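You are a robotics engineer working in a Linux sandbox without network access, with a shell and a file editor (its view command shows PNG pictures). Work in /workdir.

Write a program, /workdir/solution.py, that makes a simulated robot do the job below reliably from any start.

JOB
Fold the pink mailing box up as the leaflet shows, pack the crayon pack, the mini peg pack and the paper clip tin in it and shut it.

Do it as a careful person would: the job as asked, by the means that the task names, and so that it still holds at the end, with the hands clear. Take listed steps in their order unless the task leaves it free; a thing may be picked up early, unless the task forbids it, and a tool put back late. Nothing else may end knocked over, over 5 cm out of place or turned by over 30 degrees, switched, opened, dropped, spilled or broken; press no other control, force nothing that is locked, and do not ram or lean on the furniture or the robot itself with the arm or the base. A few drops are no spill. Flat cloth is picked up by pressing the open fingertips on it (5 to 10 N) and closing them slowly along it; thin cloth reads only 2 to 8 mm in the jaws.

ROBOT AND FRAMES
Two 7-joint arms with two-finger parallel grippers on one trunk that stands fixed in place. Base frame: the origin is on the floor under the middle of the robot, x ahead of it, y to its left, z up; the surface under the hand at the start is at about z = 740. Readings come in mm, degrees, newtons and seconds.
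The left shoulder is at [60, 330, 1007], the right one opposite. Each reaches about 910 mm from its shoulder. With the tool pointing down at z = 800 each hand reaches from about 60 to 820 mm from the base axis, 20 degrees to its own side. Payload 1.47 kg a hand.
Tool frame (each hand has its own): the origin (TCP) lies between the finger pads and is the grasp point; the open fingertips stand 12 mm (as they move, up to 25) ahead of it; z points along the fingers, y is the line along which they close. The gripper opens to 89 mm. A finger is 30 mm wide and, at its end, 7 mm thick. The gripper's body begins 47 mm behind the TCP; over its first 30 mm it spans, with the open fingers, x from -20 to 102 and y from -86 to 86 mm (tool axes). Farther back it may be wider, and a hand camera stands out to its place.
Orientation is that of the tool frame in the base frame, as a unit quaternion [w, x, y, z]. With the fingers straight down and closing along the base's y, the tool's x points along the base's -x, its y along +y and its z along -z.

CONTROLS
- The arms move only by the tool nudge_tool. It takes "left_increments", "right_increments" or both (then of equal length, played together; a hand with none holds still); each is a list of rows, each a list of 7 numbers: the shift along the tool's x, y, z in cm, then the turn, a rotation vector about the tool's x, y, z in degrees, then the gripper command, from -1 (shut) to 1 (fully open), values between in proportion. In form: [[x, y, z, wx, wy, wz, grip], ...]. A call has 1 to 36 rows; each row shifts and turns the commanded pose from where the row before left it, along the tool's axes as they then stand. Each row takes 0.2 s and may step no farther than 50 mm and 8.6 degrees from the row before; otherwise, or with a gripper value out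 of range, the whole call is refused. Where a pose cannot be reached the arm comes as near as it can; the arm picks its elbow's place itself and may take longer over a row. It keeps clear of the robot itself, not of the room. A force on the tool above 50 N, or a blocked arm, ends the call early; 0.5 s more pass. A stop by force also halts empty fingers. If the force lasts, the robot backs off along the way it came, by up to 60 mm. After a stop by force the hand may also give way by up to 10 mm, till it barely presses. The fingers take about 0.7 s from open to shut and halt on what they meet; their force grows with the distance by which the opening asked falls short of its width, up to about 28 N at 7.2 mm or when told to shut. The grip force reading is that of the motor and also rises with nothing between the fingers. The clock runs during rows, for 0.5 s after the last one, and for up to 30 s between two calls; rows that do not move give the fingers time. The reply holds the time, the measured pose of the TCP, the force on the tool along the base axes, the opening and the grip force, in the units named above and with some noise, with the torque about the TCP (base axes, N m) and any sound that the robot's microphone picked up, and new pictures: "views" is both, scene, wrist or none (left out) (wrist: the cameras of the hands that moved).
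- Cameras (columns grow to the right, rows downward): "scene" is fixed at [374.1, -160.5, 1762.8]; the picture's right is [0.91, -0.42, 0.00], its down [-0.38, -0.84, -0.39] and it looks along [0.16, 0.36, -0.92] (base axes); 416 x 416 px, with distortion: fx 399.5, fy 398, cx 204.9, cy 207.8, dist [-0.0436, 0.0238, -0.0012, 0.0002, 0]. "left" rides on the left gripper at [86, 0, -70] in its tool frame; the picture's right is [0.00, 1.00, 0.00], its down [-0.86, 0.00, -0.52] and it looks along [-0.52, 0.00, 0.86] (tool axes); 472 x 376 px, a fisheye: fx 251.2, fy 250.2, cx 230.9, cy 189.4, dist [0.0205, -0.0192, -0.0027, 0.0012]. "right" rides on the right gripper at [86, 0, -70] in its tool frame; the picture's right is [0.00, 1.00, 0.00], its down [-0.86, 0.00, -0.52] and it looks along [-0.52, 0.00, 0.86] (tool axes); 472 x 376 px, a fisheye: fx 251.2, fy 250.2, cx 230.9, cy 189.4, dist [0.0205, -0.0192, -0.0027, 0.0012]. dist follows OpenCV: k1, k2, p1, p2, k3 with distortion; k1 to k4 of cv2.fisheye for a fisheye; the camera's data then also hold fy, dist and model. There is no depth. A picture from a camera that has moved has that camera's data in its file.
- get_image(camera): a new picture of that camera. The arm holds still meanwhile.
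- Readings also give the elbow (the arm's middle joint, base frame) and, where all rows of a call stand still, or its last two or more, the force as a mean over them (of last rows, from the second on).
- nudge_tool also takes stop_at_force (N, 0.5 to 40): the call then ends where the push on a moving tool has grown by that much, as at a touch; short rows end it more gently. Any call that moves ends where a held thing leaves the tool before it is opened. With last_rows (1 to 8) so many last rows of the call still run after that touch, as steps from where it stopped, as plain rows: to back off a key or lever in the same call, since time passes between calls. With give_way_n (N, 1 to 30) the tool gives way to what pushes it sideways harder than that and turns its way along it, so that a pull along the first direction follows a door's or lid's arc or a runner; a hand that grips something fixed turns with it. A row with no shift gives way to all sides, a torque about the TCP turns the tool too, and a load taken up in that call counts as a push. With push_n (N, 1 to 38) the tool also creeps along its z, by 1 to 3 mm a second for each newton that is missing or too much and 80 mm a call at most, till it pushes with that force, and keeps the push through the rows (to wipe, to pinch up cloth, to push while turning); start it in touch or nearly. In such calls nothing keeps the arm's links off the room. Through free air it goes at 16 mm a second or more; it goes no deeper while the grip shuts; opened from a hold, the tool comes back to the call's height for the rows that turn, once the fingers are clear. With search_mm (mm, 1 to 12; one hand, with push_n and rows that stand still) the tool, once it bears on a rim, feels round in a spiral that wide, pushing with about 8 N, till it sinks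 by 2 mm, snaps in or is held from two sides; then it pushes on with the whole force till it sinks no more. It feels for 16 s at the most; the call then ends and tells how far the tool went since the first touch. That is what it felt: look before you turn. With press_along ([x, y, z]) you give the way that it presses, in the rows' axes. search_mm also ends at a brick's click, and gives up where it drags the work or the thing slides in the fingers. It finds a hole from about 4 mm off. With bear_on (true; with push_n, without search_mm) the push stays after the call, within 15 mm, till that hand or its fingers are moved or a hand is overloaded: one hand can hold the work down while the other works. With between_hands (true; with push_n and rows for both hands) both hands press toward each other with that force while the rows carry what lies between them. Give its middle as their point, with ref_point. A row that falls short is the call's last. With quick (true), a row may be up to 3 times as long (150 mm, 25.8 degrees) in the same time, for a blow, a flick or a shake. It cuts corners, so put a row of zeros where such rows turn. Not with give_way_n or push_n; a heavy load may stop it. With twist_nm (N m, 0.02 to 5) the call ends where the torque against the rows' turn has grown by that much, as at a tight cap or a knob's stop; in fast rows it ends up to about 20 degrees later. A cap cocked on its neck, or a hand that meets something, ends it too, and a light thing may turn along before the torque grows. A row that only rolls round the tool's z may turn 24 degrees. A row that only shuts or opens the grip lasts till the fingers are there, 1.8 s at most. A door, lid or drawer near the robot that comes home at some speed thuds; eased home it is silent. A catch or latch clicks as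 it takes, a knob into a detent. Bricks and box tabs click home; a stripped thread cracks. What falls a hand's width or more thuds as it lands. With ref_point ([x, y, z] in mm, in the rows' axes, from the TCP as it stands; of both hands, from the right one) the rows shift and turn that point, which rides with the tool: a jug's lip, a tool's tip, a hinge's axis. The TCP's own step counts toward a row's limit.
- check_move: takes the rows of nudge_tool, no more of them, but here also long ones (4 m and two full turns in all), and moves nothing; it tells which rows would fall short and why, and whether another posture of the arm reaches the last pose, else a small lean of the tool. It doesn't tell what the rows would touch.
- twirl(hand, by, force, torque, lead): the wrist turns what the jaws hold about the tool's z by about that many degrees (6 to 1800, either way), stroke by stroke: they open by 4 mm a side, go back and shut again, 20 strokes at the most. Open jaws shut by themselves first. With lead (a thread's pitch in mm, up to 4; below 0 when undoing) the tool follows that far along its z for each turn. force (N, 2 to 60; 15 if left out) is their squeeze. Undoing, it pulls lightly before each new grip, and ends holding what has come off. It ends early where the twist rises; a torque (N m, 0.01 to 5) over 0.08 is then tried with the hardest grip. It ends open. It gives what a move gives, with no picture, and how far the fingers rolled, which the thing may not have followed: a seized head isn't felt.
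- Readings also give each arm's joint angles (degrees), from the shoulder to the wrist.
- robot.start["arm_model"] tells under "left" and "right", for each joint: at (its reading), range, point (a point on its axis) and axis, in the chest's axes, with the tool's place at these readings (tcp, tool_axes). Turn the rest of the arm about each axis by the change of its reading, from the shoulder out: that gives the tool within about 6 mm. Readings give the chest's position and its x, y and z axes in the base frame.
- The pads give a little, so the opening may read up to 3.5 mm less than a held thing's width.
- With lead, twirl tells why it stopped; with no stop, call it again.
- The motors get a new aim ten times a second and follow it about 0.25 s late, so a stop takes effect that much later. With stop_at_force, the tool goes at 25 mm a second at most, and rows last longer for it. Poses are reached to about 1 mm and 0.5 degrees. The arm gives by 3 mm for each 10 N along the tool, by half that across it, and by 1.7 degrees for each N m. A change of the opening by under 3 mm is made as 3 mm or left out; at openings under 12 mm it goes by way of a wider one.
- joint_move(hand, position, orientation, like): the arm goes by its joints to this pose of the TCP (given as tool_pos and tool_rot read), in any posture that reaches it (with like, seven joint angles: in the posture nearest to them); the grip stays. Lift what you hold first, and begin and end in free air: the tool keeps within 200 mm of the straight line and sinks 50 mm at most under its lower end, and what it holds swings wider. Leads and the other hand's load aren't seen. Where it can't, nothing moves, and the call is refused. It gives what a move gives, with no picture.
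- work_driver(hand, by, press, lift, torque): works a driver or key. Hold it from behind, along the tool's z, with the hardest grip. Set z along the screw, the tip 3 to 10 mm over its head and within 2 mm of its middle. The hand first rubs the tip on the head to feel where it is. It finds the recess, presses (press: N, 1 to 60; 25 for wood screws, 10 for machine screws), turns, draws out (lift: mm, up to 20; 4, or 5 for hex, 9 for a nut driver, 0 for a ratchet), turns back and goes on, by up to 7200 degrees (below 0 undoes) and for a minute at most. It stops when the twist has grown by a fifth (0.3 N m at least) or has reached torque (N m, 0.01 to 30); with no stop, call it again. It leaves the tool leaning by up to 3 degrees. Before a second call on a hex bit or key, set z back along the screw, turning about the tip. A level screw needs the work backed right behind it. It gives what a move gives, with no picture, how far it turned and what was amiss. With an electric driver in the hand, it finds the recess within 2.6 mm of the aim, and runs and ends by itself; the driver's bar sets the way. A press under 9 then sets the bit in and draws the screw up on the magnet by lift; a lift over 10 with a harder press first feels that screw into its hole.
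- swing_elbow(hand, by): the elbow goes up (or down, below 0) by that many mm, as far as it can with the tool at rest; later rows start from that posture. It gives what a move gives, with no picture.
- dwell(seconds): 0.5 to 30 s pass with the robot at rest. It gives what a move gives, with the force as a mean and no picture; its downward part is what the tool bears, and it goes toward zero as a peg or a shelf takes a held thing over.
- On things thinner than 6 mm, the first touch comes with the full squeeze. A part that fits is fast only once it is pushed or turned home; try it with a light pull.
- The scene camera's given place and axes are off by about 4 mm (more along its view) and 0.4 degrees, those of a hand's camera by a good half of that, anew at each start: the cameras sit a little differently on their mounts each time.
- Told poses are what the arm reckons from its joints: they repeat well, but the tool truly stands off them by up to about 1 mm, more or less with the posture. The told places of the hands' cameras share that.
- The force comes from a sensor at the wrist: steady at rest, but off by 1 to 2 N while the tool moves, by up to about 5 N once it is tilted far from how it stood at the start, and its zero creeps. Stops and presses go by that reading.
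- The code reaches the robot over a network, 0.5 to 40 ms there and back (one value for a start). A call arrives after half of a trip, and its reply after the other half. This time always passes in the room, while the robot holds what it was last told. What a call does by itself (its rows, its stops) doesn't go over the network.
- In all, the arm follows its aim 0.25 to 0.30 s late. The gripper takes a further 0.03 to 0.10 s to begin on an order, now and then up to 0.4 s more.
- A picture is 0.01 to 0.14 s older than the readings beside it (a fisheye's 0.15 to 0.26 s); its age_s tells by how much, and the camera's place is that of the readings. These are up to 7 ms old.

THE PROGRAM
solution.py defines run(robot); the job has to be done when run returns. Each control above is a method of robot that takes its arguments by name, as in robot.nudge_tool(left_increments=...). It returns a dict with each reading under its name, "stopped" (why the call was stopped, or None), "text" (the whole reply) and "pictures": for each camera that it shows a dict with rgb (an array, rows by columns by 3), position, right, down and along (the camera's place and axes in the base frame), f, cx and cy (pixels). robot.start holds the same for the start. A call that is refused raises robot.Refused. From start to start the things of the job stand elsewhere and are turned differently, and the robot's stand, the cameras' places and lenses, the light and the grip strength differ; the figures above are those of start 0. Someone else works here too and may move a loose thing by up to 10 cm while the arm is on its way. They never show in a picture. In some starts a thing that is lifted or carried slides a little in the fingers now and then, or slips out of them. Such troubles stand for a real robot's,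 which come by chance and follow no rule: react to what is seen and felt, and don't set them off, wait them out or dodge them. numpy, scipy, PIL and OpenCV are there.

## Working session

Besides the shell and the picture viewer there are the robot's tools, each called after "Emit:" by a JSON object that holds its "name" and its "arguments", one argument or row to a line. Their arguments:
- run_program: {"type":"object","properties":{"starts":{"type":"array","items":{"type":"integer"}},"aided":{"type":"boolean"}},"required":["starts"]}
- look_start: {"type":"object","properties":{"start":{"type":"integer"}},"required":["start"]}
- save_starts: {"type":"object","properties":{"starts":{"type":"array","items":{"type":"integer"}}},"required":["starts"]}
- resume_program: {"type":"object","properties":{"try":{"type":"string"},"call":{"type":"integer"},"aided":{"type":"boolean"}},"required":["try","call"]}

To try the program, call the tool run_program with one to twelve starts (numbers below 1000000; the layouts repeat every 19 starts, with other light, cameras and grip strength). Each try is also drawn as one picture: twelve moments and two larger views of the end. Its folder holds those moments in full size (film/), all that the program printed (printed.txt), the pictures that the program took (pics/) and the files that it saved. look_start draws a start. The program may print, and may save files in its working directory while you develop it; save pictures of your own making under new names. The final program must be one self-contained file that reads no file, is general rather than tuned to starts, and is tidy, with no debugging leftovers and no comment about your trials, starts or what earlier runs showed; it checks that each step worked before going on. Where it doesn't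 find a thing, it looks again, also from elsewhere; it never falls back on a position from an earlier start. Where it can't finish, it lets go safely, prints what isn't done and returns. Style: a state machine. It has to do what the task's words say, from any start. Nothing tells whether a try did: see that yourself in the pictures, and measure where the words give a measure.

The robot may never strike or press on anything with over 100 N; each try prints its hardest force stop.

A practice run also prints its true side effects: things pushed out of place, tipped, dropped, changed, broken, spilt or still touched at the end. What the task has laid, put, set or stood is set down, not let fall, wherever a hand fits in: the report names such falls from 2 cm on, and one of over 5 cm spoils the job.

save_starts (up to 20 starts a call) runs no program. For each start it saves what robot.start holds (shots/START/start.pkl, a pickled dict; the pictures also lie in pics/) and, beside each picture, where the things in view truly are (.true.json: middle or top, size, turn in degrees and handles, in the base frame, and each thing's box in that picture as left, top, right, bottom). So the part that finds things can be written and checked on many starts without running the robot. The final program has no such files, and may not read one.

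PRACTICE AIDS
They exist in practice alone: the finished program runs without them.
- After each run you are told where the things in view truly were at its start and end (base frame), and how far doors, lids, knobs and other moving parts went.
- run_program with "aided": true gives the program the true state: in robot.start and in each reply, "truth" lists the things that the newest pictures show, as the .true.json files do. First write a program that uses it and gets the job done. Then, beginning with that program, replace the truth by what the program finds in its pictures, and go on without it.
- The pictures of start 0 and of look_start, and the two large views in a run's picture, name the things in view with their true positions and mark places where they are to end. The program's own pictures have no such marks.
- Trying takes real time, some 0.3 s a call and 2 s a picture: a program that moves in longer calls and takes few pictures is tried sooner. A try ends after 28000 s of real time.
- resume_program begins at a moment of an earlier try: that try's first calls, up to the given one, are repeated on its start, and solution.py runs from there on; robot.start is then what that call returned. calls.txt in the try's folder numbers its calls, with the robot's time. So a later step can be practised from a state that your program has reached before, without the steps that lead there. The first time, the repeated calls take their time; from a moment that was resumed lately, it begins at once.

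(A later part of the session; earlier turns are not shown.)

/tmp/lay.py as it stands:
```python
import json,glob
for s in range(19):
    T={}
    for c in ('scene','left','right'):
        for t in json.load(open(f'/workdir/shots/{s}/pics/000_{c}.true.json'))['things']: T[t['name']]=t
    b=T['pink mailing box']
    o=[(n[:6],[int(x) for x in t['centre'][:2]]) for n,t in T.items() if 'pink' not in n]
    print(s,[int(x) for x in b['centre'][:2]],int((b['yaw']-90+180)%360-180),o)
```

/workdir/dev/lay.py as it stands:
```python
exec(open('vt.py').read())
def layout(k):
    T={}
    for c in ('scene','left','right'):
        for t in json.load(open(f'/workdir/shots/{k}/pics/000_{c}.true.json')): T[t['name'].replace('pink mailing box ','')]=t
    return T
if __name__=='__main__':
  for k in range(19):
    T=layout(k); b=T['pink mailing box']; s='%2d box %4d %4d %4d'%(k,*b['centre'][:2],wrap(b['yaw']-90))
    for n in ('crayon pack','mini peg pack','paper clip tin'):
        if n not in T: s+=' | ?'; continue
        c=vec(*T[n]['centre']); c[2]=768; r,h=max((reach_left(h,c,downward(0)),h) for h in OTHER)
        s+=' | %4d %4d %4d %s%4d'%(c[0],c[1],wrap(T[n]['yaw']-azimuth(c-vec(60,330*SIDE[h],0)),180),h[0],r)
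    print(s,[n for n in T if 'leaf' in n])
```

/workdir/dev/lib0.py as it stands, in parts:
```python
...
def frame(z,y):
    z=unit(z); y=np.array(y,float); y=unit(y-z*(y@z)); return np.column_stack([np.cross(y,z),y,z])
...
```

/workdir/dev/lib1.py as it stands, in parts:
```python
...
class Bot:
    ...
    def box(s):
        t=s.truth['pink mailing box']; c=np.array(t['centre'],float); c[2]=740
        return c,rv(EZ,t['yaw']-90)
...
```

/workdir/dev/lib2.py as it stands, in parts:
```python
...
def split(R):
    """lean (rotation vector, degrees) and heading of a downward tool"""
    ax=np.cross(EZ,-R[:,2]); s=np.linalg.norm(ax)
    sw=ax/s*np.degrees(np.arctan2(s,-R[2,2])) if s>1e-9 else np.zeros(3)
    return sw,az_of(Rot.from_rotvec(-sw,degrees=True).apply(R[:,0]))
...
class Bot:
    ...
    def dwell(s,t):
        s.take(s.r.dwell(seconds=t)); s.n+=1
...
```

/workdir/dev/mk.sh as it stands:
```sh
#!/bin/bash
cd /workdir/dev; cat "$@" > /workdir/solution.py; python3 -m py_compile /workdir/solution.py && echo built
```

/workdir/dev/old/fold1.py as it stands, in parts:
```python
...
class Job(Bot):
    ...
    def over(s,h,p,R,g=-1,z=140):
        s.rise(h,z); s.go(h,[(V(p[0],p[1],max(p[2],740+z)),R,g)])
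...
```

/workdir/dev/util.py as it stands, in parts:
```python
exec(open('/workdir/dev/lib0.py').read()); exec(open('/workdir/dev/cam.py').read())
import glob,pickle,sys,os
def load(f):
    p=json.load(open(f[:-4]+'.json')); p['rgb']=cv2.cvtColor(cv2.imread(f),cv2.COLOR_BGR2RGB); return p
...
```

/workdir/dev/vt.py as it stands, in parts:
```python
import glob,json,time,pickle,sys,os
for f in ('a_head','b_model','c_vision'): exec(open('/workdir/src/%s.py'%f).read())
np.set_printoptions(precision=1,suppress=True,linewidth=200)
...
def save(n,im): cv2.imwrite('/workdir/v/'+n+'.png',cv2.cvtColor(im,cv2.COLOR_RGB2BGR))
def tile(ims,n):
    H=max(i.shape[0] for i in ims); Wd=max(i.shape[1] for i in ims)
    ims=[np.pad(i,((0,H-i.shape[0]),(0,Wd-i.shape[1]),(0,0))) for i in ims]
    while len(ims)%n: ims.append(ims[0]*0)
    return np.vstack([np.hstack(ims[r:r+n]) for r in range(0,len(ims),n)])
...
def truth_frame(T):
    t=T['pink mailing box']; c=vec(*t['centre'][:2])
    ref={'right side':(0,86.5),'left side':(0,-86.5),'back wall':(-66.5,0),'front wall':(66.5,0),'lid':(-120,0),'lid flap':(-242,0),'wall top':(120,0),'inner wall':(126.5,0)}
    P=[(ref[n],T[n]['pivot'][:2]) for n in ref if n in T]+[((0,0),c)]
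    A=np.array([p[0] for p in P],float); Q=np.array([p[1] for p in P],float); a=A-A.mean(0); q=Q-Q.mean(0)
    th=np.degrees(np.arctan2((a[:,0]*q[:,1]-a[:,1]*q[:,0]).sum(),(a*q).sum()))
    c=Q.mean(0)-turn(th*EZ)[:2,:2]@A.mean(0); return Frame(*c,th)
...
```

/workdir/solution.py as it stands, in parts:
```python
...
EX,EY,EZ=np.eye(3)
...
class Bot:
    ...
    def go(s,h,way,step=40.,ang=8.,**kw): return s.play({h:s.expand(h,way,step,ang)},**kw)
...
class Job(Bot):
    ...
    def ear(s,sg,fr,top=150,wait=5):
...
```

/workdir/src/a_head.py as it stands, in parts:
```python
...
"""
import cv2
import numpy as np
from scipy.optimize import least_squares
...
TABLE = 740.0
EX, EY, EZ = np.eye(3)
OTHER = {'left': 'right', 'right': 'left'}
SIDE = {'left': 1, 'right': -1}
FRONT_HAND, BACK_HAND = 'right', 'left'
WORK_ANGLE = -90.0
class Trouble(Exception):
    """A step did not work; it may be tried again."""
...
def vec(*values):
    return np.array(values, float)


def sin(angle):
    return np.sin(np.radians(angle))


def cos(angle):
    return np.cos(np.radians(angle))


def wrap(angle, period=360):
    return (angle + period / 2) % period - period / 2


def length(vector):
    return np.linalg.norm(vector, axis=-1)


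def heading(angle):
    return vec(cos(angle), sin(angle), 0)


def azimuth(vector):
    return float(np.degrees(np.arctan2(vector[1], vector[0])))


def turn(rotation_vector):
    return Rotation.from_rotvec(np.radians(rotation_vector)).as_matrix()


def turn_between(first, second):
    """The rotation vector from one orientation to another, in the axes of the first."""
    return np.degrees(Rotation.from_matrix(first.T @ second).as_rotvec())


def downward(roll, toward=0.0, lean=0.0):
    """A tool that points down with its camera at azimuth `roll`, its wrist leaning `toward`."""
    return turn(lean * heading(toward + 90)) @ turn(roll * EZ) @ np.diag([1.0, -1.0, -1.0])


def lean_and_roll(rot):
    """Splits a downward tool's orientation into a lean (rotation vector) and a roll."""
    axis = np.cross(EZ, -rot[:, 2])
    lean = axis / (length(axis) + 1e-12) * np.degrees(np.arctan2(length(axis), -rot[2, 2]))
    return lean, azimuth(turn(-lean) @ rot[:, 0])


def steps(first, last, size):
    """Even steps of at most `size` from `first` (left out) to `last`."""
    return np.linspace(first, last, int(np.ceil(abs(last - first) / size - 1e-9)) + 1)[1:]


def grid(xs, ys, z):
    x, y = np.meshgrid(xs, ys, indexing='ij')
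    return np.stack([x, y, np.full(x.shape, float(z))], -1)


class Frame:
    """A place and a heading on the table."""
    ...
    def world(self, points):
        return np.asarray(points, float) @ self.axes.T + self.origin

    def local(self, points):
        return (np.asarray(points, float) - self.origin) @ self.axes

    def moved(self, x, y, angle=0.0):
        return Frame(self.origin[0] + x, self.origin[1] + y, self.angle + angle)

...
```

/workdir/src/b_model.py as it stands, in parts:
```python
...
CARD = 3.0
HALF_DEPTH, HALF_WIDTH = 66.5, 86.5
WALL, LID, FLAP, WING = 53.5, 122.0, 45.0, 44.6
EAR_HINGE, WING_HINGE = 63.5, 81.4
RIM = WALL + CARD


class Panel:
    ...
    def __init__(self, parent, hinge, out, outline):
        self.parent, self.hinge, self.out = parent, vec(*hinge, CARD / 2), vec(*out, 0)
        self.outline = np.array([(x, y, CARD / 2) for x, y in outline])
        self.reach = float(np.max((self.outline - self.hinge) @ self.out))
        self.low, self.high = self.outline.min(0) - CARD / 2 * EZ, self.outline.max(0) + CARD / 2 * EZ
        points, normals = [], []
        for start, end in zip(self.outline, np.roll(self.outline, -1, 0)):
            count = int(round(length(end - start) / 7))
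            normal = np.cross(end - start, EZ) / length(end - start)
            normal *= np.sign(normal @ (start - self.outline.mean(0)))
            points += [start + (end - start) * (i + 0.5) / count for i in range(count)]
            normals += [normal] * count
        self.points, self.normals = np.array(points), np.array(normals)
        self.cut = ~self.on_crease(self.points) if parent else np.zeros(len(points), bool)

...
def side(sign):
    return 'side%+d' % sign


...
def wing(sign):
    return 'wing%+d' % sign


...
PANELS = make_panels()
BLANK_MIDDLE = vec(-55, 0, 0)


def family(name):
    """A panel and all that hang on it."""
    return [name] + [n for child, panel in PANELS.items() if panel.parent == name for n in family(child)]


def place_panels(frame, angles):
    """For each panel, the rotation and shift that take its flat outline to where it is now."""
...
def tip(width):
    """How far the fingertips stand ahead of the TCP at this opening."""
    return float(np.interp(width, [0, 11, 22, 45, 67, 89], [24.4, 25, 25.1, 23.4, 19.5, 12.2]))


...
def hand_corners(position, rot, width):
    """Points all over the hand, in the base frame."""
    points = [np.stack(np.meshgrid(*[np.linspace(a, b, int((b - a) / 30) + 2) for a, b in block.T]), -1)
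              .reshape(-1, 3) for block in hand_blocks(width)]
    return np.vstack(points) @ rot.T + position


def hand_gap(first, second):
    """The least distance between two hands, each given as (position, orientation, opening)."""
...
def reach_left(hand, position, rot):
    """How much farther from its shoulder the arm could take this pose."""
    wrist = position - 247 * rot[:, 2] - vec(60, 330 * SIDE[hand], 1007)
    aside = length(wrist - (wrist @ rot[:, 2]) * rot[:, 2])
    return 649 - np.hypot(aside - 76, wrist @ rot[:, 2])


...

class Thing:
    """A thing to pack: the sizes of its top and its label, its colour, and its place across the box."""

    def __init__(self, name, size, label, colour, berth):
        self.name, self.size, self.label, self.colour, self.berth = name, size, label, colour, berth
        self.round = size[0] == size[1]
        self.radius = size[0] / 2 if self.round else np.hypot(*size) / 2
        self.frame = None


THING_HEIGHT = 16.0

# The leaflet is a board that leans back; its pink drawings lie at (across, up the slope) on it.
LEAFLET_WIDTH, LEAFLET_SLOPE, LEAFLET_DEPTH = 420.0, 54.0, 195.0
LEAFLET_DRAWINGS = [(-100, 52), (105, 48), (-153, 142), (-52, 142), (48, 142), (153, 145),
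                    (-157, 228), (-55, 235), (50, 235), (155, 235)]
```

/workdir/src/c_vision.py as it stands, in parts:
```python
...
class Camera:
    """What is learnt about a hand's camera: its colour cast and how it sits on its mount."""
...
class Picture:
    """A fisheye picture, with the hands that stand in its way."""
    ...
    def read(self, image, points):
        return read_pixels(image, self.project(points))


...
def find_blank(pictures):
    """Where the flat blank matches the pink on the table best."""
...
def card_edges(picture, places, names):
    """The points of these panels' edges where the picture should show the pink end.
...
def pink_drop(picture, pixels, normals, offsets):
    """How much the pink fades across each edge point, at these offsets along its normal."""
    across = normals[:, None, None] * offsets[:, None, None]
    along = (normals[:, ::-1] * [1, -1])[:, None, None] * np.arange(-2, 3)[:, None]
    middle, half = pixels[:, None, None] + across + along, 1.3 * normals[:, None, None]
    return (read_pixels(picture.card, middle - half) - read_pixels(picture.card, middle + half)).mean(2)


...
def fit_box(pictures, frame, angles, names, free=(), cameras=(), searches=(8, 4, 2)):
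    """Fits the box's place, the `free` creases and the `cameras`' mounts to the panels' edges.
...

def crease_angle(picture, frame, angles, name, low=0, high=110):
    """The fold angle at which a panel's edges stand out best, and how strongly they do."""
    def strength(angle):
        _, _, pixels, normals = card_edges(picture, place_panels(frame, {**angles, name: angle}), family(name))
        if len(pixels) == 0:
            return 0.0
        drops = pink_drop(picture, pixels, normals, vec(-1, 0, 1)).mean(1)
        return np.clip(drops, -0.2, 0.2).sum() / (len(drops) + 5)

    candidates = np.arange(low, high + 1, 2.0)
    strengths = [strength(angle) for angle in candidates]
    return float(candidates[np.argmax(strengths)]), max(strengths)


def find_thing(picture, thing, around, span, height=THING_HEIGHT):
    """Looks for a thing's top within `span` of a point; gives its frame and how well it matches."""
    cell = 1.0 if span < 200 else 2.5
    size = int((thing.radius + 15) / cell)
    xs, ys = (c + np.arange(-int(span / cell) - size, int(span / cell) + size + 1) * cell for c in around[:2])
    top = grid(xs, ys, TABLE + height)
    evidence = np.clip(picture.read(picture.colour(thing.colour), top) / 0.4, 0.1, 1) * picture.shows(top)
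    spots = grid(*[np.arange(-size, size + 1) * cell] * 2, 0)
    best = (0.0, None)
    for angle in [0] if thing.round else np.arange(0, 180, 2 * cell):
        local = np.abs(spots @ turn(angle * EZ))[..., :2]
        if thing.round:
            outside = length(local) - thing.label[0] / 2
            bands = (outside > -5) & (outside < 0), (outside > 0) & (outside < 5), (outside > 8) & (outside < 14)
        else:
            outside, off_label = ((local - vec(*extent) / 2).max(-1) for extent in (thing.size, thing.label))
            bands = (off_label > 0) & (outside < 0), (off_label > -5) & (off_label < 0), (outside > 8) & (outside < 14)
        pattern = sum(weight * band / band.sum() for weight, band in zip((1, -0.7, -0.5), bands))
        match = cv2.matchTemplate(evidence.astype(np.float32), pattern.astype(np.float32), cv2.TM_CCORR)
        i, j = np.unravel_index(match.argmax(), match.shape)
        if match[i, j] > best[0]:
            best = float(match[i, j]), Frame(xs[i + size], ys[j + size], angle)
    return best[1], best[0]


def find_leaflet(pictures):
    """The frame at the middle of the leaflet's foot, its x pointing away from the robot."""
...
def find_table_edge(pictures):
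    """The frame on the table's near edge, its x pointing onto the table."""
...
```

```bash
cd /workdir/dev; sed -i "s/for t in json.load(open(f'\/workdir\/shots\/{k}\/pics\/000_{c}.true.json')):/for t in json.load(open(f'\/workdir\/shots\/{k}\/pics\/000_{c}.true.json'))['things']:/" lay.py; python3 lay.py
```

```text
 0 box  472  255  -27 |  613  -31   15 r  96 |  613  440  -49 l 161 |  534 -144   66 r 215 []
 1 box  503   45   -6 |  651 -227  -78 r 125 |  633  335  -12 l 151 |  834 -315  -80 r -49 ['box leaflet']
 2 box  573  132  -83 |  728 -230  -38 r  49 |  802  112   12 l -48 |  769  -43  -44 r -39 []
 3 box  575 -143    2 |  505 -380   19 r 277 |  512   80   16 l 208 |  637 -360   64 r 147 []
 4 box  529  113  -32 |  619 -254  -51 r 160 |  781  269  -23 l   1 |  505 -256   23 r 273 []
 5 box  603   44  -15 |  783 -307  -26 r   1 |  622  288    0 l 161 |  566 -181   69 r 197 []
 6 box  471  188   47 |  665 -104  -10 r  79 |  512  443   49 l 259 |  594 -291   57 r 189 []
 7 box  611   41   11 |  851 -145   52 r -87 |  691  369   49 l  92 |  720 -217   65 r  55 []
 8 box  583  -61   24 |  815 -297  -38 r -30 |  651  208  -63 l 121 |  710 -253  -67 r  70 []
 9 box  535  209   -7 |  569 -238  -40 r 207 |  721  411  -23 l  59 |  684  -57   46 r  43 []
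10 box  453  -26  122 |  502 -369    6 r 281 |  571  352  -87 l 213 |  641 -339   34 r 143 []
11 box  465  -10   -2 |  601 -243  -20 r 176 |  699  345  -29 l  85 |  719 -213  -75 r  55 []
12 box  487   77  -67 |  574 -441  -37 r 199 |  645  289   39 l 138 |  749 -334   41 r  35 []
13 box  467   -1   17 |  670 -227   67 r 106 |  730  276  -76 l  52 |  743  -54  -29 r -11 []
14 box  634   71   12 |  671 -168   23 r  92 |  587  368   23 l 196 |  610 -335  -64 r 174 []
15 box  594   40   -6 |  647 -191  -84 r 121 |  557  456   -7 l 212 |  742 -158  -24 r  21 []
16 box  497   69  -53 |  590 -201   77 r 179 |  682  274   67 l 100 |  675 -126  -56 r  76 []
17 box  595    8  -86 |  551 -288  -52 r 232 |  603  374    2 l 180 |  866 -221   40 r -88 []
18 box  606   52  -78 |  566 -215  -68 r 206 |  466  426    4 l 307 |  442 -239   14 r 332 []
```

```bash
cd /workdir; cat > src/d_arms.py <<'E'
# ----------------------------------------------------------------------------------------- arms

HOME_JOINTS = [3, -16, 1, 112, 0, 84, 94]
STILL = (None, None, None)


def wrist_roll(hand, position, rot):
    """About what the arm's last joint reads in this pose; it must not pass 175 either way."""
    return wrap(SIDE[hand] * (lean_and_roll(rot)[1] - azimuth(position - SHOULDER[hand])))


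def glide(hand, start, end, via=None, step=45):
    """Poses from `start` to `end`, rolling the way round that the wrist's range allows."""
    corners = np.array([start[0], (start[0] + end[0]) / 2 if via is None else via, end[0]])
    marks = np.r_[0, np.cumsum(length(np.diff(corners, axis=0)) + 1e-6)]
    (first_lean, first_roll), (last_lean, _) = lean_and_roll(start[1]), lean_and_roll(end[1])
    roll = (azimuth(end[0] - SHOULDER[hand]) - azimuth(start[0] - SHOULDER[hand])
            + SIDE[hand] * (wrist_roll(hand, *end[:2]) - wrist_roll(hand, *start[:2])))
    count = int(max(marks[-1] / step, np.hypot(roll, length(last_lean - first_lean)) / 7.8)) + 1
    return [(vec(*[np.interp(t * marks[-1], marks, column) for column in corners.T]),
             turn(first_lean + (last_lean - first_lean) * t) @ downward(first_roll + roll * t))
            for t in np.linspace(0, 1, count + 1)]


class Arms:
    """Takes the hands through waypoints: (position, orientation, opening), None for 'as it is'."""

    def __init__(self, robot):
        self.robot, self.reply = robot, robot.start
        self.cameras = {hand: Camera() for hand in OTHER}
        self.aim = {hand: (*self.pose(hand), self.width(hand)) for hand in OTHER}

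    def pose(self, hand):
        w, x, y, z = self.reply[hand + '_tool_rot']
        return vec(*self.reply[hand + '_tool_pos']), Rotation.from_quat([x, y, z, w]).as_matrix()

    def width(self, hand):
        return self.reply[hand + '_width']

    def force(self, hand):
        return vec(*self.reply[hand + '_contact_force'])

    def take_pose_as_aim(self, hand):
        self.aim[hand] = (*self.pose(hand), self.aim[hand][2])

    def divide(self, hand, way, step, angle):
        """The way in single rows."""
        last, track = self.aim[hand], []
        for waypoint in way:
            position, rot, width = (old if new is None else new for old, new in zip(last, (*waypoint, None)))
            rotation = turn_between(last[1], rot)
            count = max(1, int(np.ceil(max(length(position - last[0]) / step, length(rotation) / angle) - 1e-6)))
            track += [(last[0] + (position - last[0]) * t, last[1] @ turn(rotation * t), width)
                      for t in np.arange(1, count + 1) / count]
            last = position, rot, width
        return track

    def move(self, hand, way, step=48, angle=8.4, carrying=False, **options):
        """Follows the way; tells whether the touch asked for with stop_at_force ended it."""
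        while way:
            track, last, rows = self.divide(hand, way, step, angle), self.aim[hand], []
            for position, rot, width in track[:36]:
                row = [*((position - last[0]) @ last[1] / 10), *turn_between(last[1], rot), min(width / 44.5 - 1, 1)]
                rows.append([float(value) for value in row])
                last = position, rot, width
            self.reply = self.robot.nudge_tool(**{hand + '_increments': rows}, **options)
            self.aim[hand], way, why = last, track[36:], self.reply['stopped']
            astray = length(self.pose(hand)[0] - last[0]) > 2 and length(self.force(hand)) < 2.5
            if why or astray or 'push_n' in options:
                self.take_pose_as_aim(hand)
            if why and 'as was asked' in why:
                return True
            if why and ('left the tool' not in why or carrying):
                raise Trouble(why)
            if why:
                way = track[int(why.split('row ')[1].split()[0]) - 1:]
        return False

    def arrive(self, hand, way, **options):
        """Follows a way through free air and comes to rest at its end."""
        goal = self.divide(hand, way, 48, 8.4)[-1][0]
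        self.move(hand, list(way) + [STILL] * 2, **options)
        self.take_pose_as_aim(hand)
        if length(self.pose(hand)[0] - goal) > 25:
            raise Trouble('the %s hand does not get there' % hand)

    def shift(self, hand, by, width=None, **options):
        return self.move(hand, [(self.aim[hand][0] + by, None, width)], **options)

    def grip(self, hand, width):
        """Sets the opening and gives what it reads then."""
        self.move(hand, [(None, None, width)] * 4)
        return self.width(hand)

    def push(self, hand, way, force, direction, **options):
        along = [float(value) for value in direction @ self.aim[hand][1]]
        self.move(hand, way, push_n=force, press_along=along, **options)

    def unwind(self, hand, position, rot):
        """Goes by the joints to a pose high over the table, into the arm's roomiest posture."""
        x, y, z, w = Rotation.from_matrix(rot).as_quat().tolist()
        self.reply = self.robot.joint_move(hand=hand, position=position.tolist(), orientation=[w, x, y, z],
                                           like=HOME_JOINTS)
        self.take_pose_as_aim(hand)
        if self.reply['stopped']:
            raise Trouble(self.reply['stopped'])

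    def wait(self, seconds):
        self.reply = self.robot.dwell(seconds=seconds)

    def look(self, hand):
        data = self.robot.get_image(camera=hand)['pictures'][hand]
        return Picture(data, self.cameras[hand], [(*self.pose(each), self.width(each)) for each in OTHER])


E
cat > src/e_plan.py <<'E'
# ------------------------------------------------------------------------------------- planning

class Relief:
    """How high the given points stand over each spot of the table, widened by a margin."""

    def __init__(self, points, margin):
        heights = np.full((320, 360), TABLE, np.float32)
        np.maximum.at(heights, self.cells(points), points[:, 2])
        self.heights = cv2.dilate(heights, np.ones((2 * (margin // 5) + 1,) * 2, np.uint8))

    @staticmethod
    def cells(points):
        return tuple(np.clip(((points[:, :2] + (200, 900)) / 5).astype(int), 0, (319, 359)).T)

    def lift(self, points):
        """How far these points have to rise to be clear."""
        return float((self.heights[self.cells(points)] - points[:, 2]).max())

    def hits(self, points):
        heights = self.heights[self.cells(points)]
        return bool(((heights > points[:, 2]) & (heights > TABLE)).any())


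def fingertip(rot, width, toward):
    """The inner edge of the tip of that finger which stands on the side `toward`, in tool axes."""
    return 0, np.sign(rot[:, 1] @ toward) * width / 2, tip(width)


def pressing(box, point, rot):
    """The pose in which the shut fingertips just touch a level face at `point`."""
    lowest = 15 * abs(rot[2, 0]) + 6 * abs(rot[2, 1])
    return box.pose(vec(*point) + lowest * EZ, rot, (0, 0, tip(0)))


class Fold:
    """The poses in which one finger scoops a panel up by its free edge and bends it over."""

    def __init__(self, hand, name, along, roll):
        self.hand, self.name, self.panel = hand, name, PANELS[name]
        self.hinge = self.panel.hinge + along * np.abs(np.cross(self.panel.out, EZ))
        self.steep, self.slanted = (downward(roll, azimuth(self.panel.out), lean) for lean in (6, 22))
        self.finger = fingertip(self.slanted, 30, self.panel.out)

    def beside(self, box):
        out = self.panel.out
        return *box.pose(self.hinge + (self.panel.reach + 7) * out, self.steep, fingertip(self.steep, 40, out)), 40

    def at(self, box, point):
        return *box.pose(point, self.slanted, self.finger), 30

    def beyond(self, box, angle):
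        return self.at(box, self.hinge + (self.panel.reach + 9) * self.panel.ray(angle))

    def bending(self, box, angle, depth=13):
        ray = self.panel.ray(angle)
        edge = self.hinge + self.panel.reach * ray + CARD / 2 * self.panel.ray(angle - 90)
        return self.at(box, edge + depth * (self.slanted[:, 2] if angle < 68 else -ray))


def ease(hand, position, rot, *_):
    """How far a pose is from the limits of the arm and of the wrist's roll."""
    return min(reach_left(hand, position, rot) - 10, 160 - abs(wrist_roll(hand, position, rot)))


def plan_first_side(box, relief, edge):
    """Which side to fold where the blank lies, and how; gives the fold and where to hold the card."""
    options = []
    for sign, hand, offset, roll in product((1, -1), OTHER, range(-90, 91, 45), (0, 180)):
        away = offset - 90 * sign
        fold = Fold(hand, side(sign), -30 * cos(away), roll)
        hold = (35 * cos(away), -sign * (25 + 25 * cos(offset)), CARD), downward(away, away, 18)
        holder = *pressing(box, *hold), 0
        poses = [fold.beside(box)] + [fold.bending(box, angle) for angle in (30, 90, SIDE_BEND)]
        wrists = [(p - WRIST * rot[:, 2])[1] for p, rot, _ in (poses[-1], holder)]
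        margins = [min(ease(hand, *pose) for pose in poses), ease(OTHER[hand], *holder),
                   SIDE[hand] * (wrists[0] - wrists[1]) - 40, edge.local(poses[0][0])[0] - 35]
        if min(margins) > -40:
            margins.append(2 * min(hand_gap(pose, holder) for pose in poses[2:]) - 10)
            margins.append(-100 if any(relief.hits(hand_corners(*pose)) for pose in poses + [holder]) else 100)
            options.append((min(margins) + 0.1 * np.minimum(margins, 100).mean(), fold, hold))
    return max(options, key=lambda option: option[0], default=(-100, None, None))


def blank_distance(points):
    """How far points, given in the box's frame, lie outside the flat blank."""
    return np.minimum(*[length(np.maximum(np.abs(points[..., :2] - middle) - half, 0)) for middle, half in BLANK_PARTS])


def plan_slide(box, goal, turning, hand, pinch, leaflet, things, edge):
    """The frames through which to drag the blank so that it stays clear of all else, and their cost."""
    spots = np.vstack([leaflet.world(LEAFLET_FOOTPRINT)] + [thing.frame.origin for thing in things])
    radii = np.r_[np.full(len(LEAFLET_FOOTPRINT), 30), [thing.radius + 20 for thing in things]]
    weights = np.r_[np.full(len(LEAFLET_FOOTPRINT), 20), [0.5] * len(things)]
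    corners = np.array([(*(middle + half * signs), 0) for middle, half in BLANK_PARTS
                        for signs in product((1, -1), (1, -1))])
    start = box.world(BLANK_MIDDLE)
    middles = grid(np.arange(start[0] % 20 + 260, 780, 20), np.arange(start[1] % 20 - 360, 440, 20), TABLE)
    moves = list(product(range(-2, 3), range(-2, 3)))
    angles = box.angle + np.r_[np.zeros(6), np.linspace(0, turning, int(abs(turning) / 8) + 2), np.full(6, turning)]
    cost, choices = 1e6 * (length(middles - start) > 1), []
    for angle in angles:
        axes = turn(angle * EZ)
        origins = middles - axes @ BLANK_MIDDLE
        outline, grip = origins[:, :, None] + corners @ axes.T, origins + axes @ pinch
        near = np.maximum(radii - blank_distance((spots - origins[:, :, None]) @ axes), 0) @ weights
        limits = [outline[..., 0].min(2) - PLATFORM_EDGE, ROOM_WIDTH - np.abs(outline[..., 1]).max(2),
                  edge.local(origins)[..., 0] - 90, 690 - length((grip - SHOULDER[hand])[..., :2]),
                  grip[..., 0] - 280, 150 + SIDE[hand] * grip[..., 1]]
        padded = np.pad(cost, 2, constant_values=1e9)
        ways = np.array([padded[2 - i:, 2 - j:][:len(cost), :cost.shape[1]] + i * i + j * j for i, j in moves])
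        cost = ways.min(0) + near + 20 * np.maximum(-np.array(limits), 0).sum(0)
        choices.append(ways.argmin(0))
    cell = np.unravel_index(length(middles - goal.world(BLANK_MIDDLE)).argmin(), cost.shape)
    total, frames = cost[cell], [Frame(*goal.origin[:2], angles[-1])]
    for angle, choice in zip(angles[::-1], choices[::-1]):
        frames.insert(0, Frame(*(middles[cell] - turn(angle * EZ) @ BLANK_MIDDLE)[:2], angle))
        cell = tuple(np.subtract(cell, moves[choice[cell]]))
    return total, [box] + frames


def plan_drag(box, goal, sign, leaflet, things, edge):
    """The hand, its roll and the frames for dragging the blank by a raised side, as far as the wrist allows."""
    options, pinch, shortest = [], vec(0, sign * HALF_WIDTH, PINCH_HEIGHT), wrap(goal.angle - box.angle)
    turnings = [shortest] + [shortest - 360 * np.sign(shortest)] * int(abs(shortest) > 130)
    for hand, turning in product(OTHER, turnings):
        cost, frames = plan_slide(box, goal, turning, hand, pinch, leaflet, things, edge)
        for roll in (0, 180):
            rolls = np.unwrap([wrist_roll(hand, *frame.pose(pinch, downward(roll))) for frame in frames], period=360)
            count = int(np.cumprod(np.abs(rolls) < 155).sum())
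            if count > 1:
                options.append((cost + 0.3 * np.abs(rolls).max() + 100 * (len(frames) - count),
                                hand, roll, frames, count))
    return min(options, key=lambda option: option[0])[1:]


def plan_parking(thing, hand, others, frames, leaflet, edge):
    """The nearest free spot within the hand's easy reach that the blank will not sweep."""
    spots = grid(np.arange(300, 800, 10), np.arange(-450, 451, 10), TABLE).reshape(-1, 3)
    room = [edge.local(spots)[:, 0] - 50, 670 + thing.radius - length((spots - SHOULDER[hand])[:, :2]),
            length(spots[:, None] - leaflet.world(LEAFLET_FOOTPRINT)).min(1) - 60,
            SIDE[hand] * spots[:, 1] + 150, leaflet.local(spots)[:, 0] * -1 + 999 * (np.abs(leaflet.local(spots)[:, 1]) > 210)]
    room += [blank_distance(frame.local(spots)) - 40 for frame in frames]
    room += [length(spots - other.frame.origin) - other.radius - 40 for other in others]
    lack = np.maximum(thing.radius - np.min(room, 0), 0)
    return spots[np.argmin(length(spots - thing.frame.origin) + 50 * lack)]


class Grasp:
    """A way to take a thing from above, across its width or along its length, maybe with a lean."""

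    def __init__(self, hand, thing, roll, lean):
        self.hand, self.thing, self.roll, self.lean = hand, thing, roll, lean
        self.width = thing.size[0 if roll % 180 else 1]
        self.opening = min(self.width + 22, 88)

    def pose(self, frame, floor):
        rot = downward(self.roll, self.roll + 180, self.lean)
        return frame.pose((0, 0, floor + 3 + 15 * abs(sin(self.lean))), rot, (0, 0, tip(self.width)))


def plan_grasps(thing, relief, rolls, leans, floor):
    """The grasps that are within reach and clear of all else, the easiest first."""
    options = []
    for hand, roll, lean in product(OTHER, rolls, leans):
        grasp = Grasp(hand, thing, roll, lean)
        position, rot = grasp.pose(thing.frame, floor)
        margin = min(ease(hand, position, rot), ease(hand, position + 75 * EZ, rot), SIDE[hand] * position[1] + 150)
        if margin > 0 and not relief.hits(hand_corners(position, rot, grasp.opening)):
            options.append((min(margin, 40) - 1.5 * abs(lean) + 0.05 * SIDE[hand] * position[1], grasp))
    return [grasp for _, grasp in sorted(options, key=lambda option: -option[0])]


E
python3 - <<'E'
s=open('/workdir/src/a_head.py').read()
s=s.replace('import cv2\n','from itertools import product\n\nimport cv2\n')
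s=s.replace("FRONT_HAND, BACK_HAND","SHOULDER = {hand: np.array([60.0, 330 * sign, 1007]) for hand, sign in SIDE.items()}\nWRIST = 247.0\nPLATFORM_EDGE, ROOM_WIDTH = 180.0, 520.0\nFRONT_HAND, BACK_HAND",1)
open('/workdir/src/a_head.py','w').write(s)
s=open('/workdir/src/b_model.py').read()
s=s.replace("wrist = position - 247 * rot[:, 2] - vec(60, 330 * SIDE[hand], 1007)","wrist = position - WRIST * rot[:, 2] - SHOULDER[hand]")
s=s.replace("RIM = WALL + CARD\n","RIM = WALL + CARD\nSIDE_BEND, PINCH_HEIGHT = 142.0, 20.0\n")
s=s.replace("BLANK_MIDDLE = vec(-55, 0, 0)\n","BLANK_MIDDLE = vec(-55, 0, 0)\nBLANK_PARTS = [(vec(-54.5, 0), vec(232.5, 87)), (vec(-56.5, 0), vec(178.5, 138))]\n")
s=s.replace("""        self.cut = ~self.on""","""        face = grid(*[np.linspace(a, b, int((b - a) / 5) + 2) for a, b in zip(self.low[:2], self.high[:2])], CARD / 2)
        face = face.reshape(-1, 3)
        self.face = face[(((face[:, None] - self.points) * self.normals).sum(2) < 0.5).all(1)]
        self.cut = ~self.on""")
s=s.replace("""        self.frame = None

""","""        self.frame, self.floor = None, 0.0
        top = grid(*[np.linspace(-extent / 2, extent / 2, int(extent / 5) + 2) for extent in size], THING_HEIGHT)
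        self.top = top[length(top[..., :2]) < self.radius + 1]

""")
s=s.replace("\n\nTHING_HEIGHT = 16.0\n\n","\n\n").replace("class Thing:","THING_HEIGHT = 16.0\n\n\nclass Thing:")
s+='''LEAFLET_BOARD = np.array([(x, y, x * np.tan(np.radians(LEAFLET_SLOPE)) + 5)
                          for x in np.arange(0, LEAFLET_DEPTH, 5) for y in np.arange(-210, 211, 5)])
LEAFLET_FOOTPRINT = np.array([(0, y, 0) for y in range(-210, 211, 30)]
                             + [(x, y, 0) for x in range(30, 200, 40) for y in (-210, 210)], float)


'''
s=s.replace("(155, 235)]\n\n\nLEAFLET_BOARD","(155, 235)]\nLEAFLET_BOARD")
open('/workdir/src/b_model.py','w').write(s)
E
tail -22 src/b_model.py; python3 -c "
import json
for c in ('scene','left','right'):
  for t in json.load(open('/workdir/shots/1/pics/000_%s.true.json'%c))['things']:
    if 'leaf' in t['name']: print(t)
"
```

```text
class Thing:
    """A thing to pack: the sizes of its top and its label, its colour, and its place across the box."""

    def __init__(self, name, size, label, colour, berth):
        self.name, self.size, self.label, self.colour, self.berth = name, size, label, colour, berth
        self.round = size[0] == size[1]
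        self.radius = size[0] / 2 if self.round else np.hypot(*size) / 2
        self.frame, self.floor = None, 0.0
        top = grid(*[np.linspace(-extent / 2, extent / 2, int(extent / 5) + 2) for extent in size], THING_HEIGHT)
        self.top = top[length(top[..., :2]) < self.radius + 1]


# The leaflet is a board that leans back; its pink drawings lie at (across, up the slope) on it.
LEAFLET_WIDTH, LEAFLET_SLOPE, LEAFLET_DEPTH = 420.0, 54.0, 195.0
LEAFLET_DRAWINGS = [(-100, 52), (105, 48), (-153, 142), (-52, 142), (48, 142), (153, 145),
                    (-157, 228), (-55, 235), (50, 235), (155, 235)]
LEAFLET_BOARD = np.array([(x, y, x * np.tan(np.radians(LEAFLET_SLOPE)) + 5)
                          for x in np.arange(0, LEAFLET_DEPTH, 5) for y in np.arange(-210, 211, 5)])
LEAFLET_FOOTPRINT = np.array([(0, y, 0) for y in range(-210, 211, 30)]
                             + [(x, y, 0) for x in range(30, 200, 40) for y in (-210, 210)], float)


{'name': 'box leaflet', 'centre': [817.0, 74.0, 873.0], 'size': [420.0, 193.0, 265.0], 'yaw': -82.0, 'tilt': 0, 'foot_top_z': [740.0, 1005.0], 'box': [183, 141, 314, 251]}
{'name': 'box leaflet', 'centre': [817.0, 74.0, 873.0], 'size': [420.0, 193.0, 265.0], 'yaw': -82.0, 'tilt': 0, 'foot_top_z': [740.0, 1005.0], 'box': [-2, 183, 299, 385]}
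{'name': 'box leaflet', 'centre': [817.0, 74.0, 873.0], 'size': [420.0, 193.0, 265.0], 'yaw': -82.0, 'tilt': 0, 'foot_top_z': [740.0, 1005.0], 'box': [258, 224, 455, 366]}
```

```bash
cd /workdir; cat > src/f_job.py <<'E'
# ------------------------------------------------------------------------------ hands at the box

VIEWS = ((450, 300), (580, 200), (330, 400))
OWN_ROLL = {FRONT_HAND: 0, BACK_HAND: 180}
LOW, HIGH = vec(-53, -74), vec(48, 74)


class Worker:
    """What is known of the table, and the looks and moves that the steps of the job are made of."""

    def __init__(self, robot):
        self.arms = Arms(robot)
        self.box = self.leaflet = self.edge = self.carried = None
        self.angles, self.holds = {}, {}
        self.things = [Thing('crayon pack', (92, 44), (82, 31), teal, 4),
                       Thing('mini peg pack', (62, 40), (55, 28.5), yellow, 51),
                       Thing('paper clip tin', (48, 48), (40, 40), purple, -47)]

    def relief(self, margin, without=None):
        points = [self.leaflet.world(LEAFLET_BOARD)]
        points += [thing.frame.world(thing.top + thing.floor * EZ) for thing in self.things if thing is not without]
        if without is not self.box:
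            places = place_panels(self.box, self.angles)
            points += [PANELS[name].face @ rot.T + shift for name, (rot, shift) in places.items()]
        return Relief(np.vstack(points), margin)

    def travel(self, hand, position, rot, width):
        """Takes the empty hand straight up, across above everything, and straight down to a pose."""
        self.holds.pop(hand, None)
        start, relief = self.arms.aim[hand], self.relief(20)
        poses = glide(hand, start, (position, rot))
        top = max([TABLE + 100] + [p[2] + relief.lift(hand_corners(p, r, width)) + 20 for p, r in poses])
        way = [(vec(p[0], p[1], max(p[2], top)), r, width) for p, r in poses]
        self.arms.arrive(hand, [way[0][:2]] + way[1:] + [(position, rot)])

    def rest(self, hand):
        position = vec(430, 340 * SIDE[hand], TABLE + 220)
        self.travel(hand, position, downward(70 * SIDE[hand]), 89)

    def overview(self, view=VIEWS[0]):
        """A picture by each hand from high over its side of the table."""
        for hand in (FRONT_HAND, BACK_HAND):
            pose = vec(view[0], view[1] * SIDE[hand], 1100), downward(90 * SIDE[hand])
            if self.box:
                self.travel(hand, *pose, 89)
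            self.arms.unwind(hand, *pose)
            self.arms.arrive(hand, [(None, None, 89)])
        return [self.arms.look(hand) for hand in OTHER]

    def spot_things(self, pictures, things):
        """Finds these things anywhere on the table; tells whether all were there."""
        found = [max((find_thing(picture, thing, (550, 0), 600) for picture in pictures), key=lambda f: f[1])
                 for thing in things]
        for thing, (frame, score) in zip(things, found):
            if score > 0.28:
                thing.frame, thing.floor = frame, CARD * self.over_bottom(frame)
        return all(score > 0.28 for _, score in found)

    def over_bottom(self, frame):
        return bool(self.box and (np.abs(self.box.local(frame.origin)[:2]) < (HALF_DEPTH, HALF_WIDTH)).all())

    def search_things(self, things):
        pictures = []
        for view in VIEWS:
            pictures += self.overview(view)
            if self.spot_things(pictures, things):
                return pictures
        raise Trouble('a thing to pack is not to be seen')

    def measure(self, pictures, changed=(), searches=(8, 4, 2), cameras=()):
        """Brings the box's place and its creases up to date; `changed` creases are sought anew."""
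        for name in changed:
            self.angles[name] = crease_angle(pictures, self.box, self.angles, name)
        box, angles, agreeing = fit_box(pictures, self.box, self.angles, list(PANELS), list(self.angles),
                                        cameras, searches)
        if agreeing < 30:
            raise Trouble('the box is not where it was')
        self.box, self.angles = box, angles

    def inspect(self, hand, x, changed=(), z=150):
        """Looks at the box from one of its ends."""
        self.travel(hand, *self.box.pose((x, 0, z), downward(OWN_ROLL[hand])), 89)
        self.measure([self.arms.look(each) for each in OTHER], changed)

    def need(self, name, least, most=180):
        if not least <= self.angles[name] <= most:
            raise Trouble('the %s stands at %.0f degrees' % (name, self.angles[name]))

    def touch_down(self, hand, position, above=7):
        """Lowers the hand gently on to what should lie at this height."""
        self.arms.move(hand, [(position + above * EZ, None)])
        if not self.arms.move(hand, [(position - 8 * EZ, None)], step=3, stop_at_force=3):
            raise Trouble('the %s hand meets nothing' % hand)

    def hold(self, hand, point, rot, force=30):
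        """Bears down on the card with shut fingertips, and keeps doing so."""
        if self.holds.get(hand) != point:
            position, rot = pressing(self.box, point, rot)
            self.travel(hand, position + 25 * EZ, rot, 0)
            self.touch_down(hand, position)
            self.arms.push(hand, [STILL] * 5, force, -EZ, bear_on=True)
            self.holds[hand] = point

    def scoop(self, fold, top=52, force=10):
        """Presses a finger against a flat panel's edge, lifts it by that, and slips under it."""
        arms, hand, reach = self.arms, fold.hand, fold.panel.reach
        position, rot, width = fold.beside(self.box)
        self.travel(hand, position + 25 * EZ, rot, width)
        self.touch_down(hand, position, 5)

        def ray(angle):
            return self.box.axes @ fold.panel.ray(angle)

        arms.push(hand, [(arms.aim[hand][0] - EZ, None)] + [STILL] * 6, 7, -ray(0))
        for first in np.arange(3) * top / 3:
            centre = arms.aim[hand][0] - reach * ray(first)
            arc = [(centre + reach * ray(angle), None) for angle in first + np.arange(1, 7) * top / 18]
            arms.push(hand, arc, force, -ray(first + top / 6))
        off = (arms.aim[hand][0] + 10 * ray(top - 20), None)
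        arms.move(hand, [off, fold.beyond(self.box, 25), fold.beyond(self.box, 6)], step=10, angle=6)

    def bend(self, fold, top, seconds):
        """Folds a panel to `top`, keeps it there for a while and lets it spring back gently."""
        arms, hand, now = self.arms, fold.hand, self.angles.get(fold.name, 0)
        if now < 20:
            self.scoop(fold)
        else:
            self.travel(hand, *fold.beyond(self.box, max(now - 25, 6)))
        first, back = max(now - 25, 22), max(50, 0.45 * top)
        arms.move(hand, [fold.bending(self.box, angle) for angle in [first, *steps(first, top, 9)]], step=8)
        arms.wait(seconds)
        way = [fold.bending(self.box, angle) for angle in steps(top, back, 14)]
        arms.move(hand, way + [fold.bending(self.box, back, -12)], step=14)
        self.angles[fold.name] = 0.58 * top

    def bend_ear(self, end, sign, top):
        """Sweeps an ear in round its upright crease with the shut fingers."""
        hand = FRONT_HAND if end > 0 else BACK_HAND
        rot = downward(OWN_ROLL[hand], azimuth((end, sign)), 24)
        corners = np.array(list(product((-15, 15), (-6.2, 6.2), (0,)))) @ rot.T

        def pose(angle):
            ray, ahead = (vec(end * cos(a), -sign * sin(a), 0) for a in (angle, angle + 90))
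            crease = vec(end * EAR_HINGE, sign * (HALF_WIDTH + 3), np.interp(angle, (20, 70), (13, 22)))
            point = crease + np.interp(angle, (0, 90), (40, 38)) * ray - (CARD / 2 + (corners @ ahead).max()) * ahead
            return self.box.pose(point, rot, (0, 0, tip(0)))

        self.travel(hand, *pose(-25), 0)
        self.arms.move(hand, [pose(angle) for angle in steps(-25, top, 8)], step=10)
        self.arms.wait(5)
        self.arms.move(hand, [pose(angle) for angle in steps(top, 60, 12)], step=12)
        self.angles[ear(end, sign)] = 0.58 * top

    def close_look(self, hand, thing, height=None):
        """Finds a thing near where it is thought to be; gives how far off it was."""
        height = thing.floor + THING_HEIGHT if height is None else height
        frame, score = find_thing(self.arms.look(hand), thing, thing.frame.origin, 130, height)
        if score < 0.3:
            raise Trouble('the %s is not where it was' % thing.name)
        turned = 0 if thing.round else abs(wrap(frame.angle - thing.frame.angle, 180))
        miss = length(frame.origin - thing.frame.origin) + turned
        thing.frame = Frame(*frame.origin[:2], thing.frame.angle + wrap(frame.angle - thing.frame.angle, 180) * (turned > 0))
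        return miss

    def pick_up(self, thing, choose):
        """Looks at a thing from above, till it lies still there, and grips it."""
        for _ in range(4):
            grasp = choose()
            position, rot = grasp.pose(thing.frame, thing.floor)
            self.travel(grasp.hand, position + 75 * EZ, rot, grasp.opening)
            if self.close_look(grasp.hand, thing) < 12:
                break
        else:
            raise Trouble('the %s does not stay put' % thing.name)
        position, rot = grasp.pose(thing.frame, thing.floor)
        self.arms.arrive(grasp.hand, [(position + 60 * EZ, rot), (position + 25 * EZ, rot)])
        if self.arms.move(grasp.hand, [(position, rot)], step=5, stop_at_force=5):
            raise Trouble('the fingers land on the %s' % thing.name)
        self.carried = grasp
        if abs(self.arms.grip(grasp.hand, grasp.width - 10) - grasp.width + 1) > 4:
            raise Trouble('the %s is not in the fingers' % thing.name)
        return grasp

    def carry(self, grasp, goal, height):
        """Carries the thing to `height` over `goal`, on a way that keeps it low and over the table."""
        hand, thing, relief = grasp.hand, grasp.thing, self.relief(10, grasp.thing)
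        start, end = grasp.pose(thing.frame, 12), grasp.pose(goal, 12)
        bottom = (thing.frame.world(thing.top - (THING_HEIGHT - 12) * EZ) - start[0]) @ start[1]
        load = np.vstack([hand_corners(np.zeros(3), np.eye(3), grasp.width), bottom])
        options = []
        for via in [None] + [self.box.world((x, y, start[0][2] - TABLE)) for x in (-230, -130, 0) for y in (170, -170)]:
            poses = glide(hand, start, end, via, 15)
            lifts = np.array([max(relief.lift(load @ rot.T + position) + 8, 0) for position, rot in poses])
            lifts = np.max([np.r_[lifts[0], lifts[:-1]], lifts, np.r_[lifts[1:], lifts[-1]]], 0)
            way = [(position + lift * EZ, rot) for (position, rot), lift in zip(poses, lifts)]
            astray = sum(min(ease(hand, *pose), self.edge.local(pose[0])[0] - 50) < -5 for pose in way)
            options.append((np.mean(lifts + 20) * length(np.diff([p for p, _ in poses], axis=0)).sum() + 1e4 * astray, way))
        way = min(options, key=lambda option: option[0])[1]
        self.arms.arrive(hand, way + [grasp.pose(goal, height)], step=20, carrying=True)
        thing.frame = goal

    def set_down(self, grasp, goal, floor):
        """Sees how the thing sits in the fingers, lowers it on to `goal` and lets go."""
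        hand, thing = grasp.hand, grasp.thing
        self.close_look(hand, thing, self.arms.pose(hand)[0][2] - grasp.pose(goal, 0)[0][2] + THING_HEIGHT)
        aim = goal.moved(*(goal.origin - thing.frame.origin)[:2], goal.angle - thing.frame.angle)
        position, rot = grasp.pose(aim, floor)
        self.arms.arrive(hand, [(vec(*position[:2], self.arms.aim[hand][0][2]), rot), (position + 24 * EZ, rot)],
                         step=20, carrying=True)
        self.arms.move(hand, [(position - 6 * EZ, rot)], step=3, stop_at_force=3, carrying=True)
        self.release(grasp)
        thing.frame, thing.floor = goal, floor
        self.arms.arrive(hand, [(position + 80 * EZ, rot)], step=20)
        self.close_look(hand, thing)

    def release(self, grasp):
        self.arms.grip(grasp.hand, grasp.width + 12)
        self.carried = None

    def put_aside(self, thing, frames):
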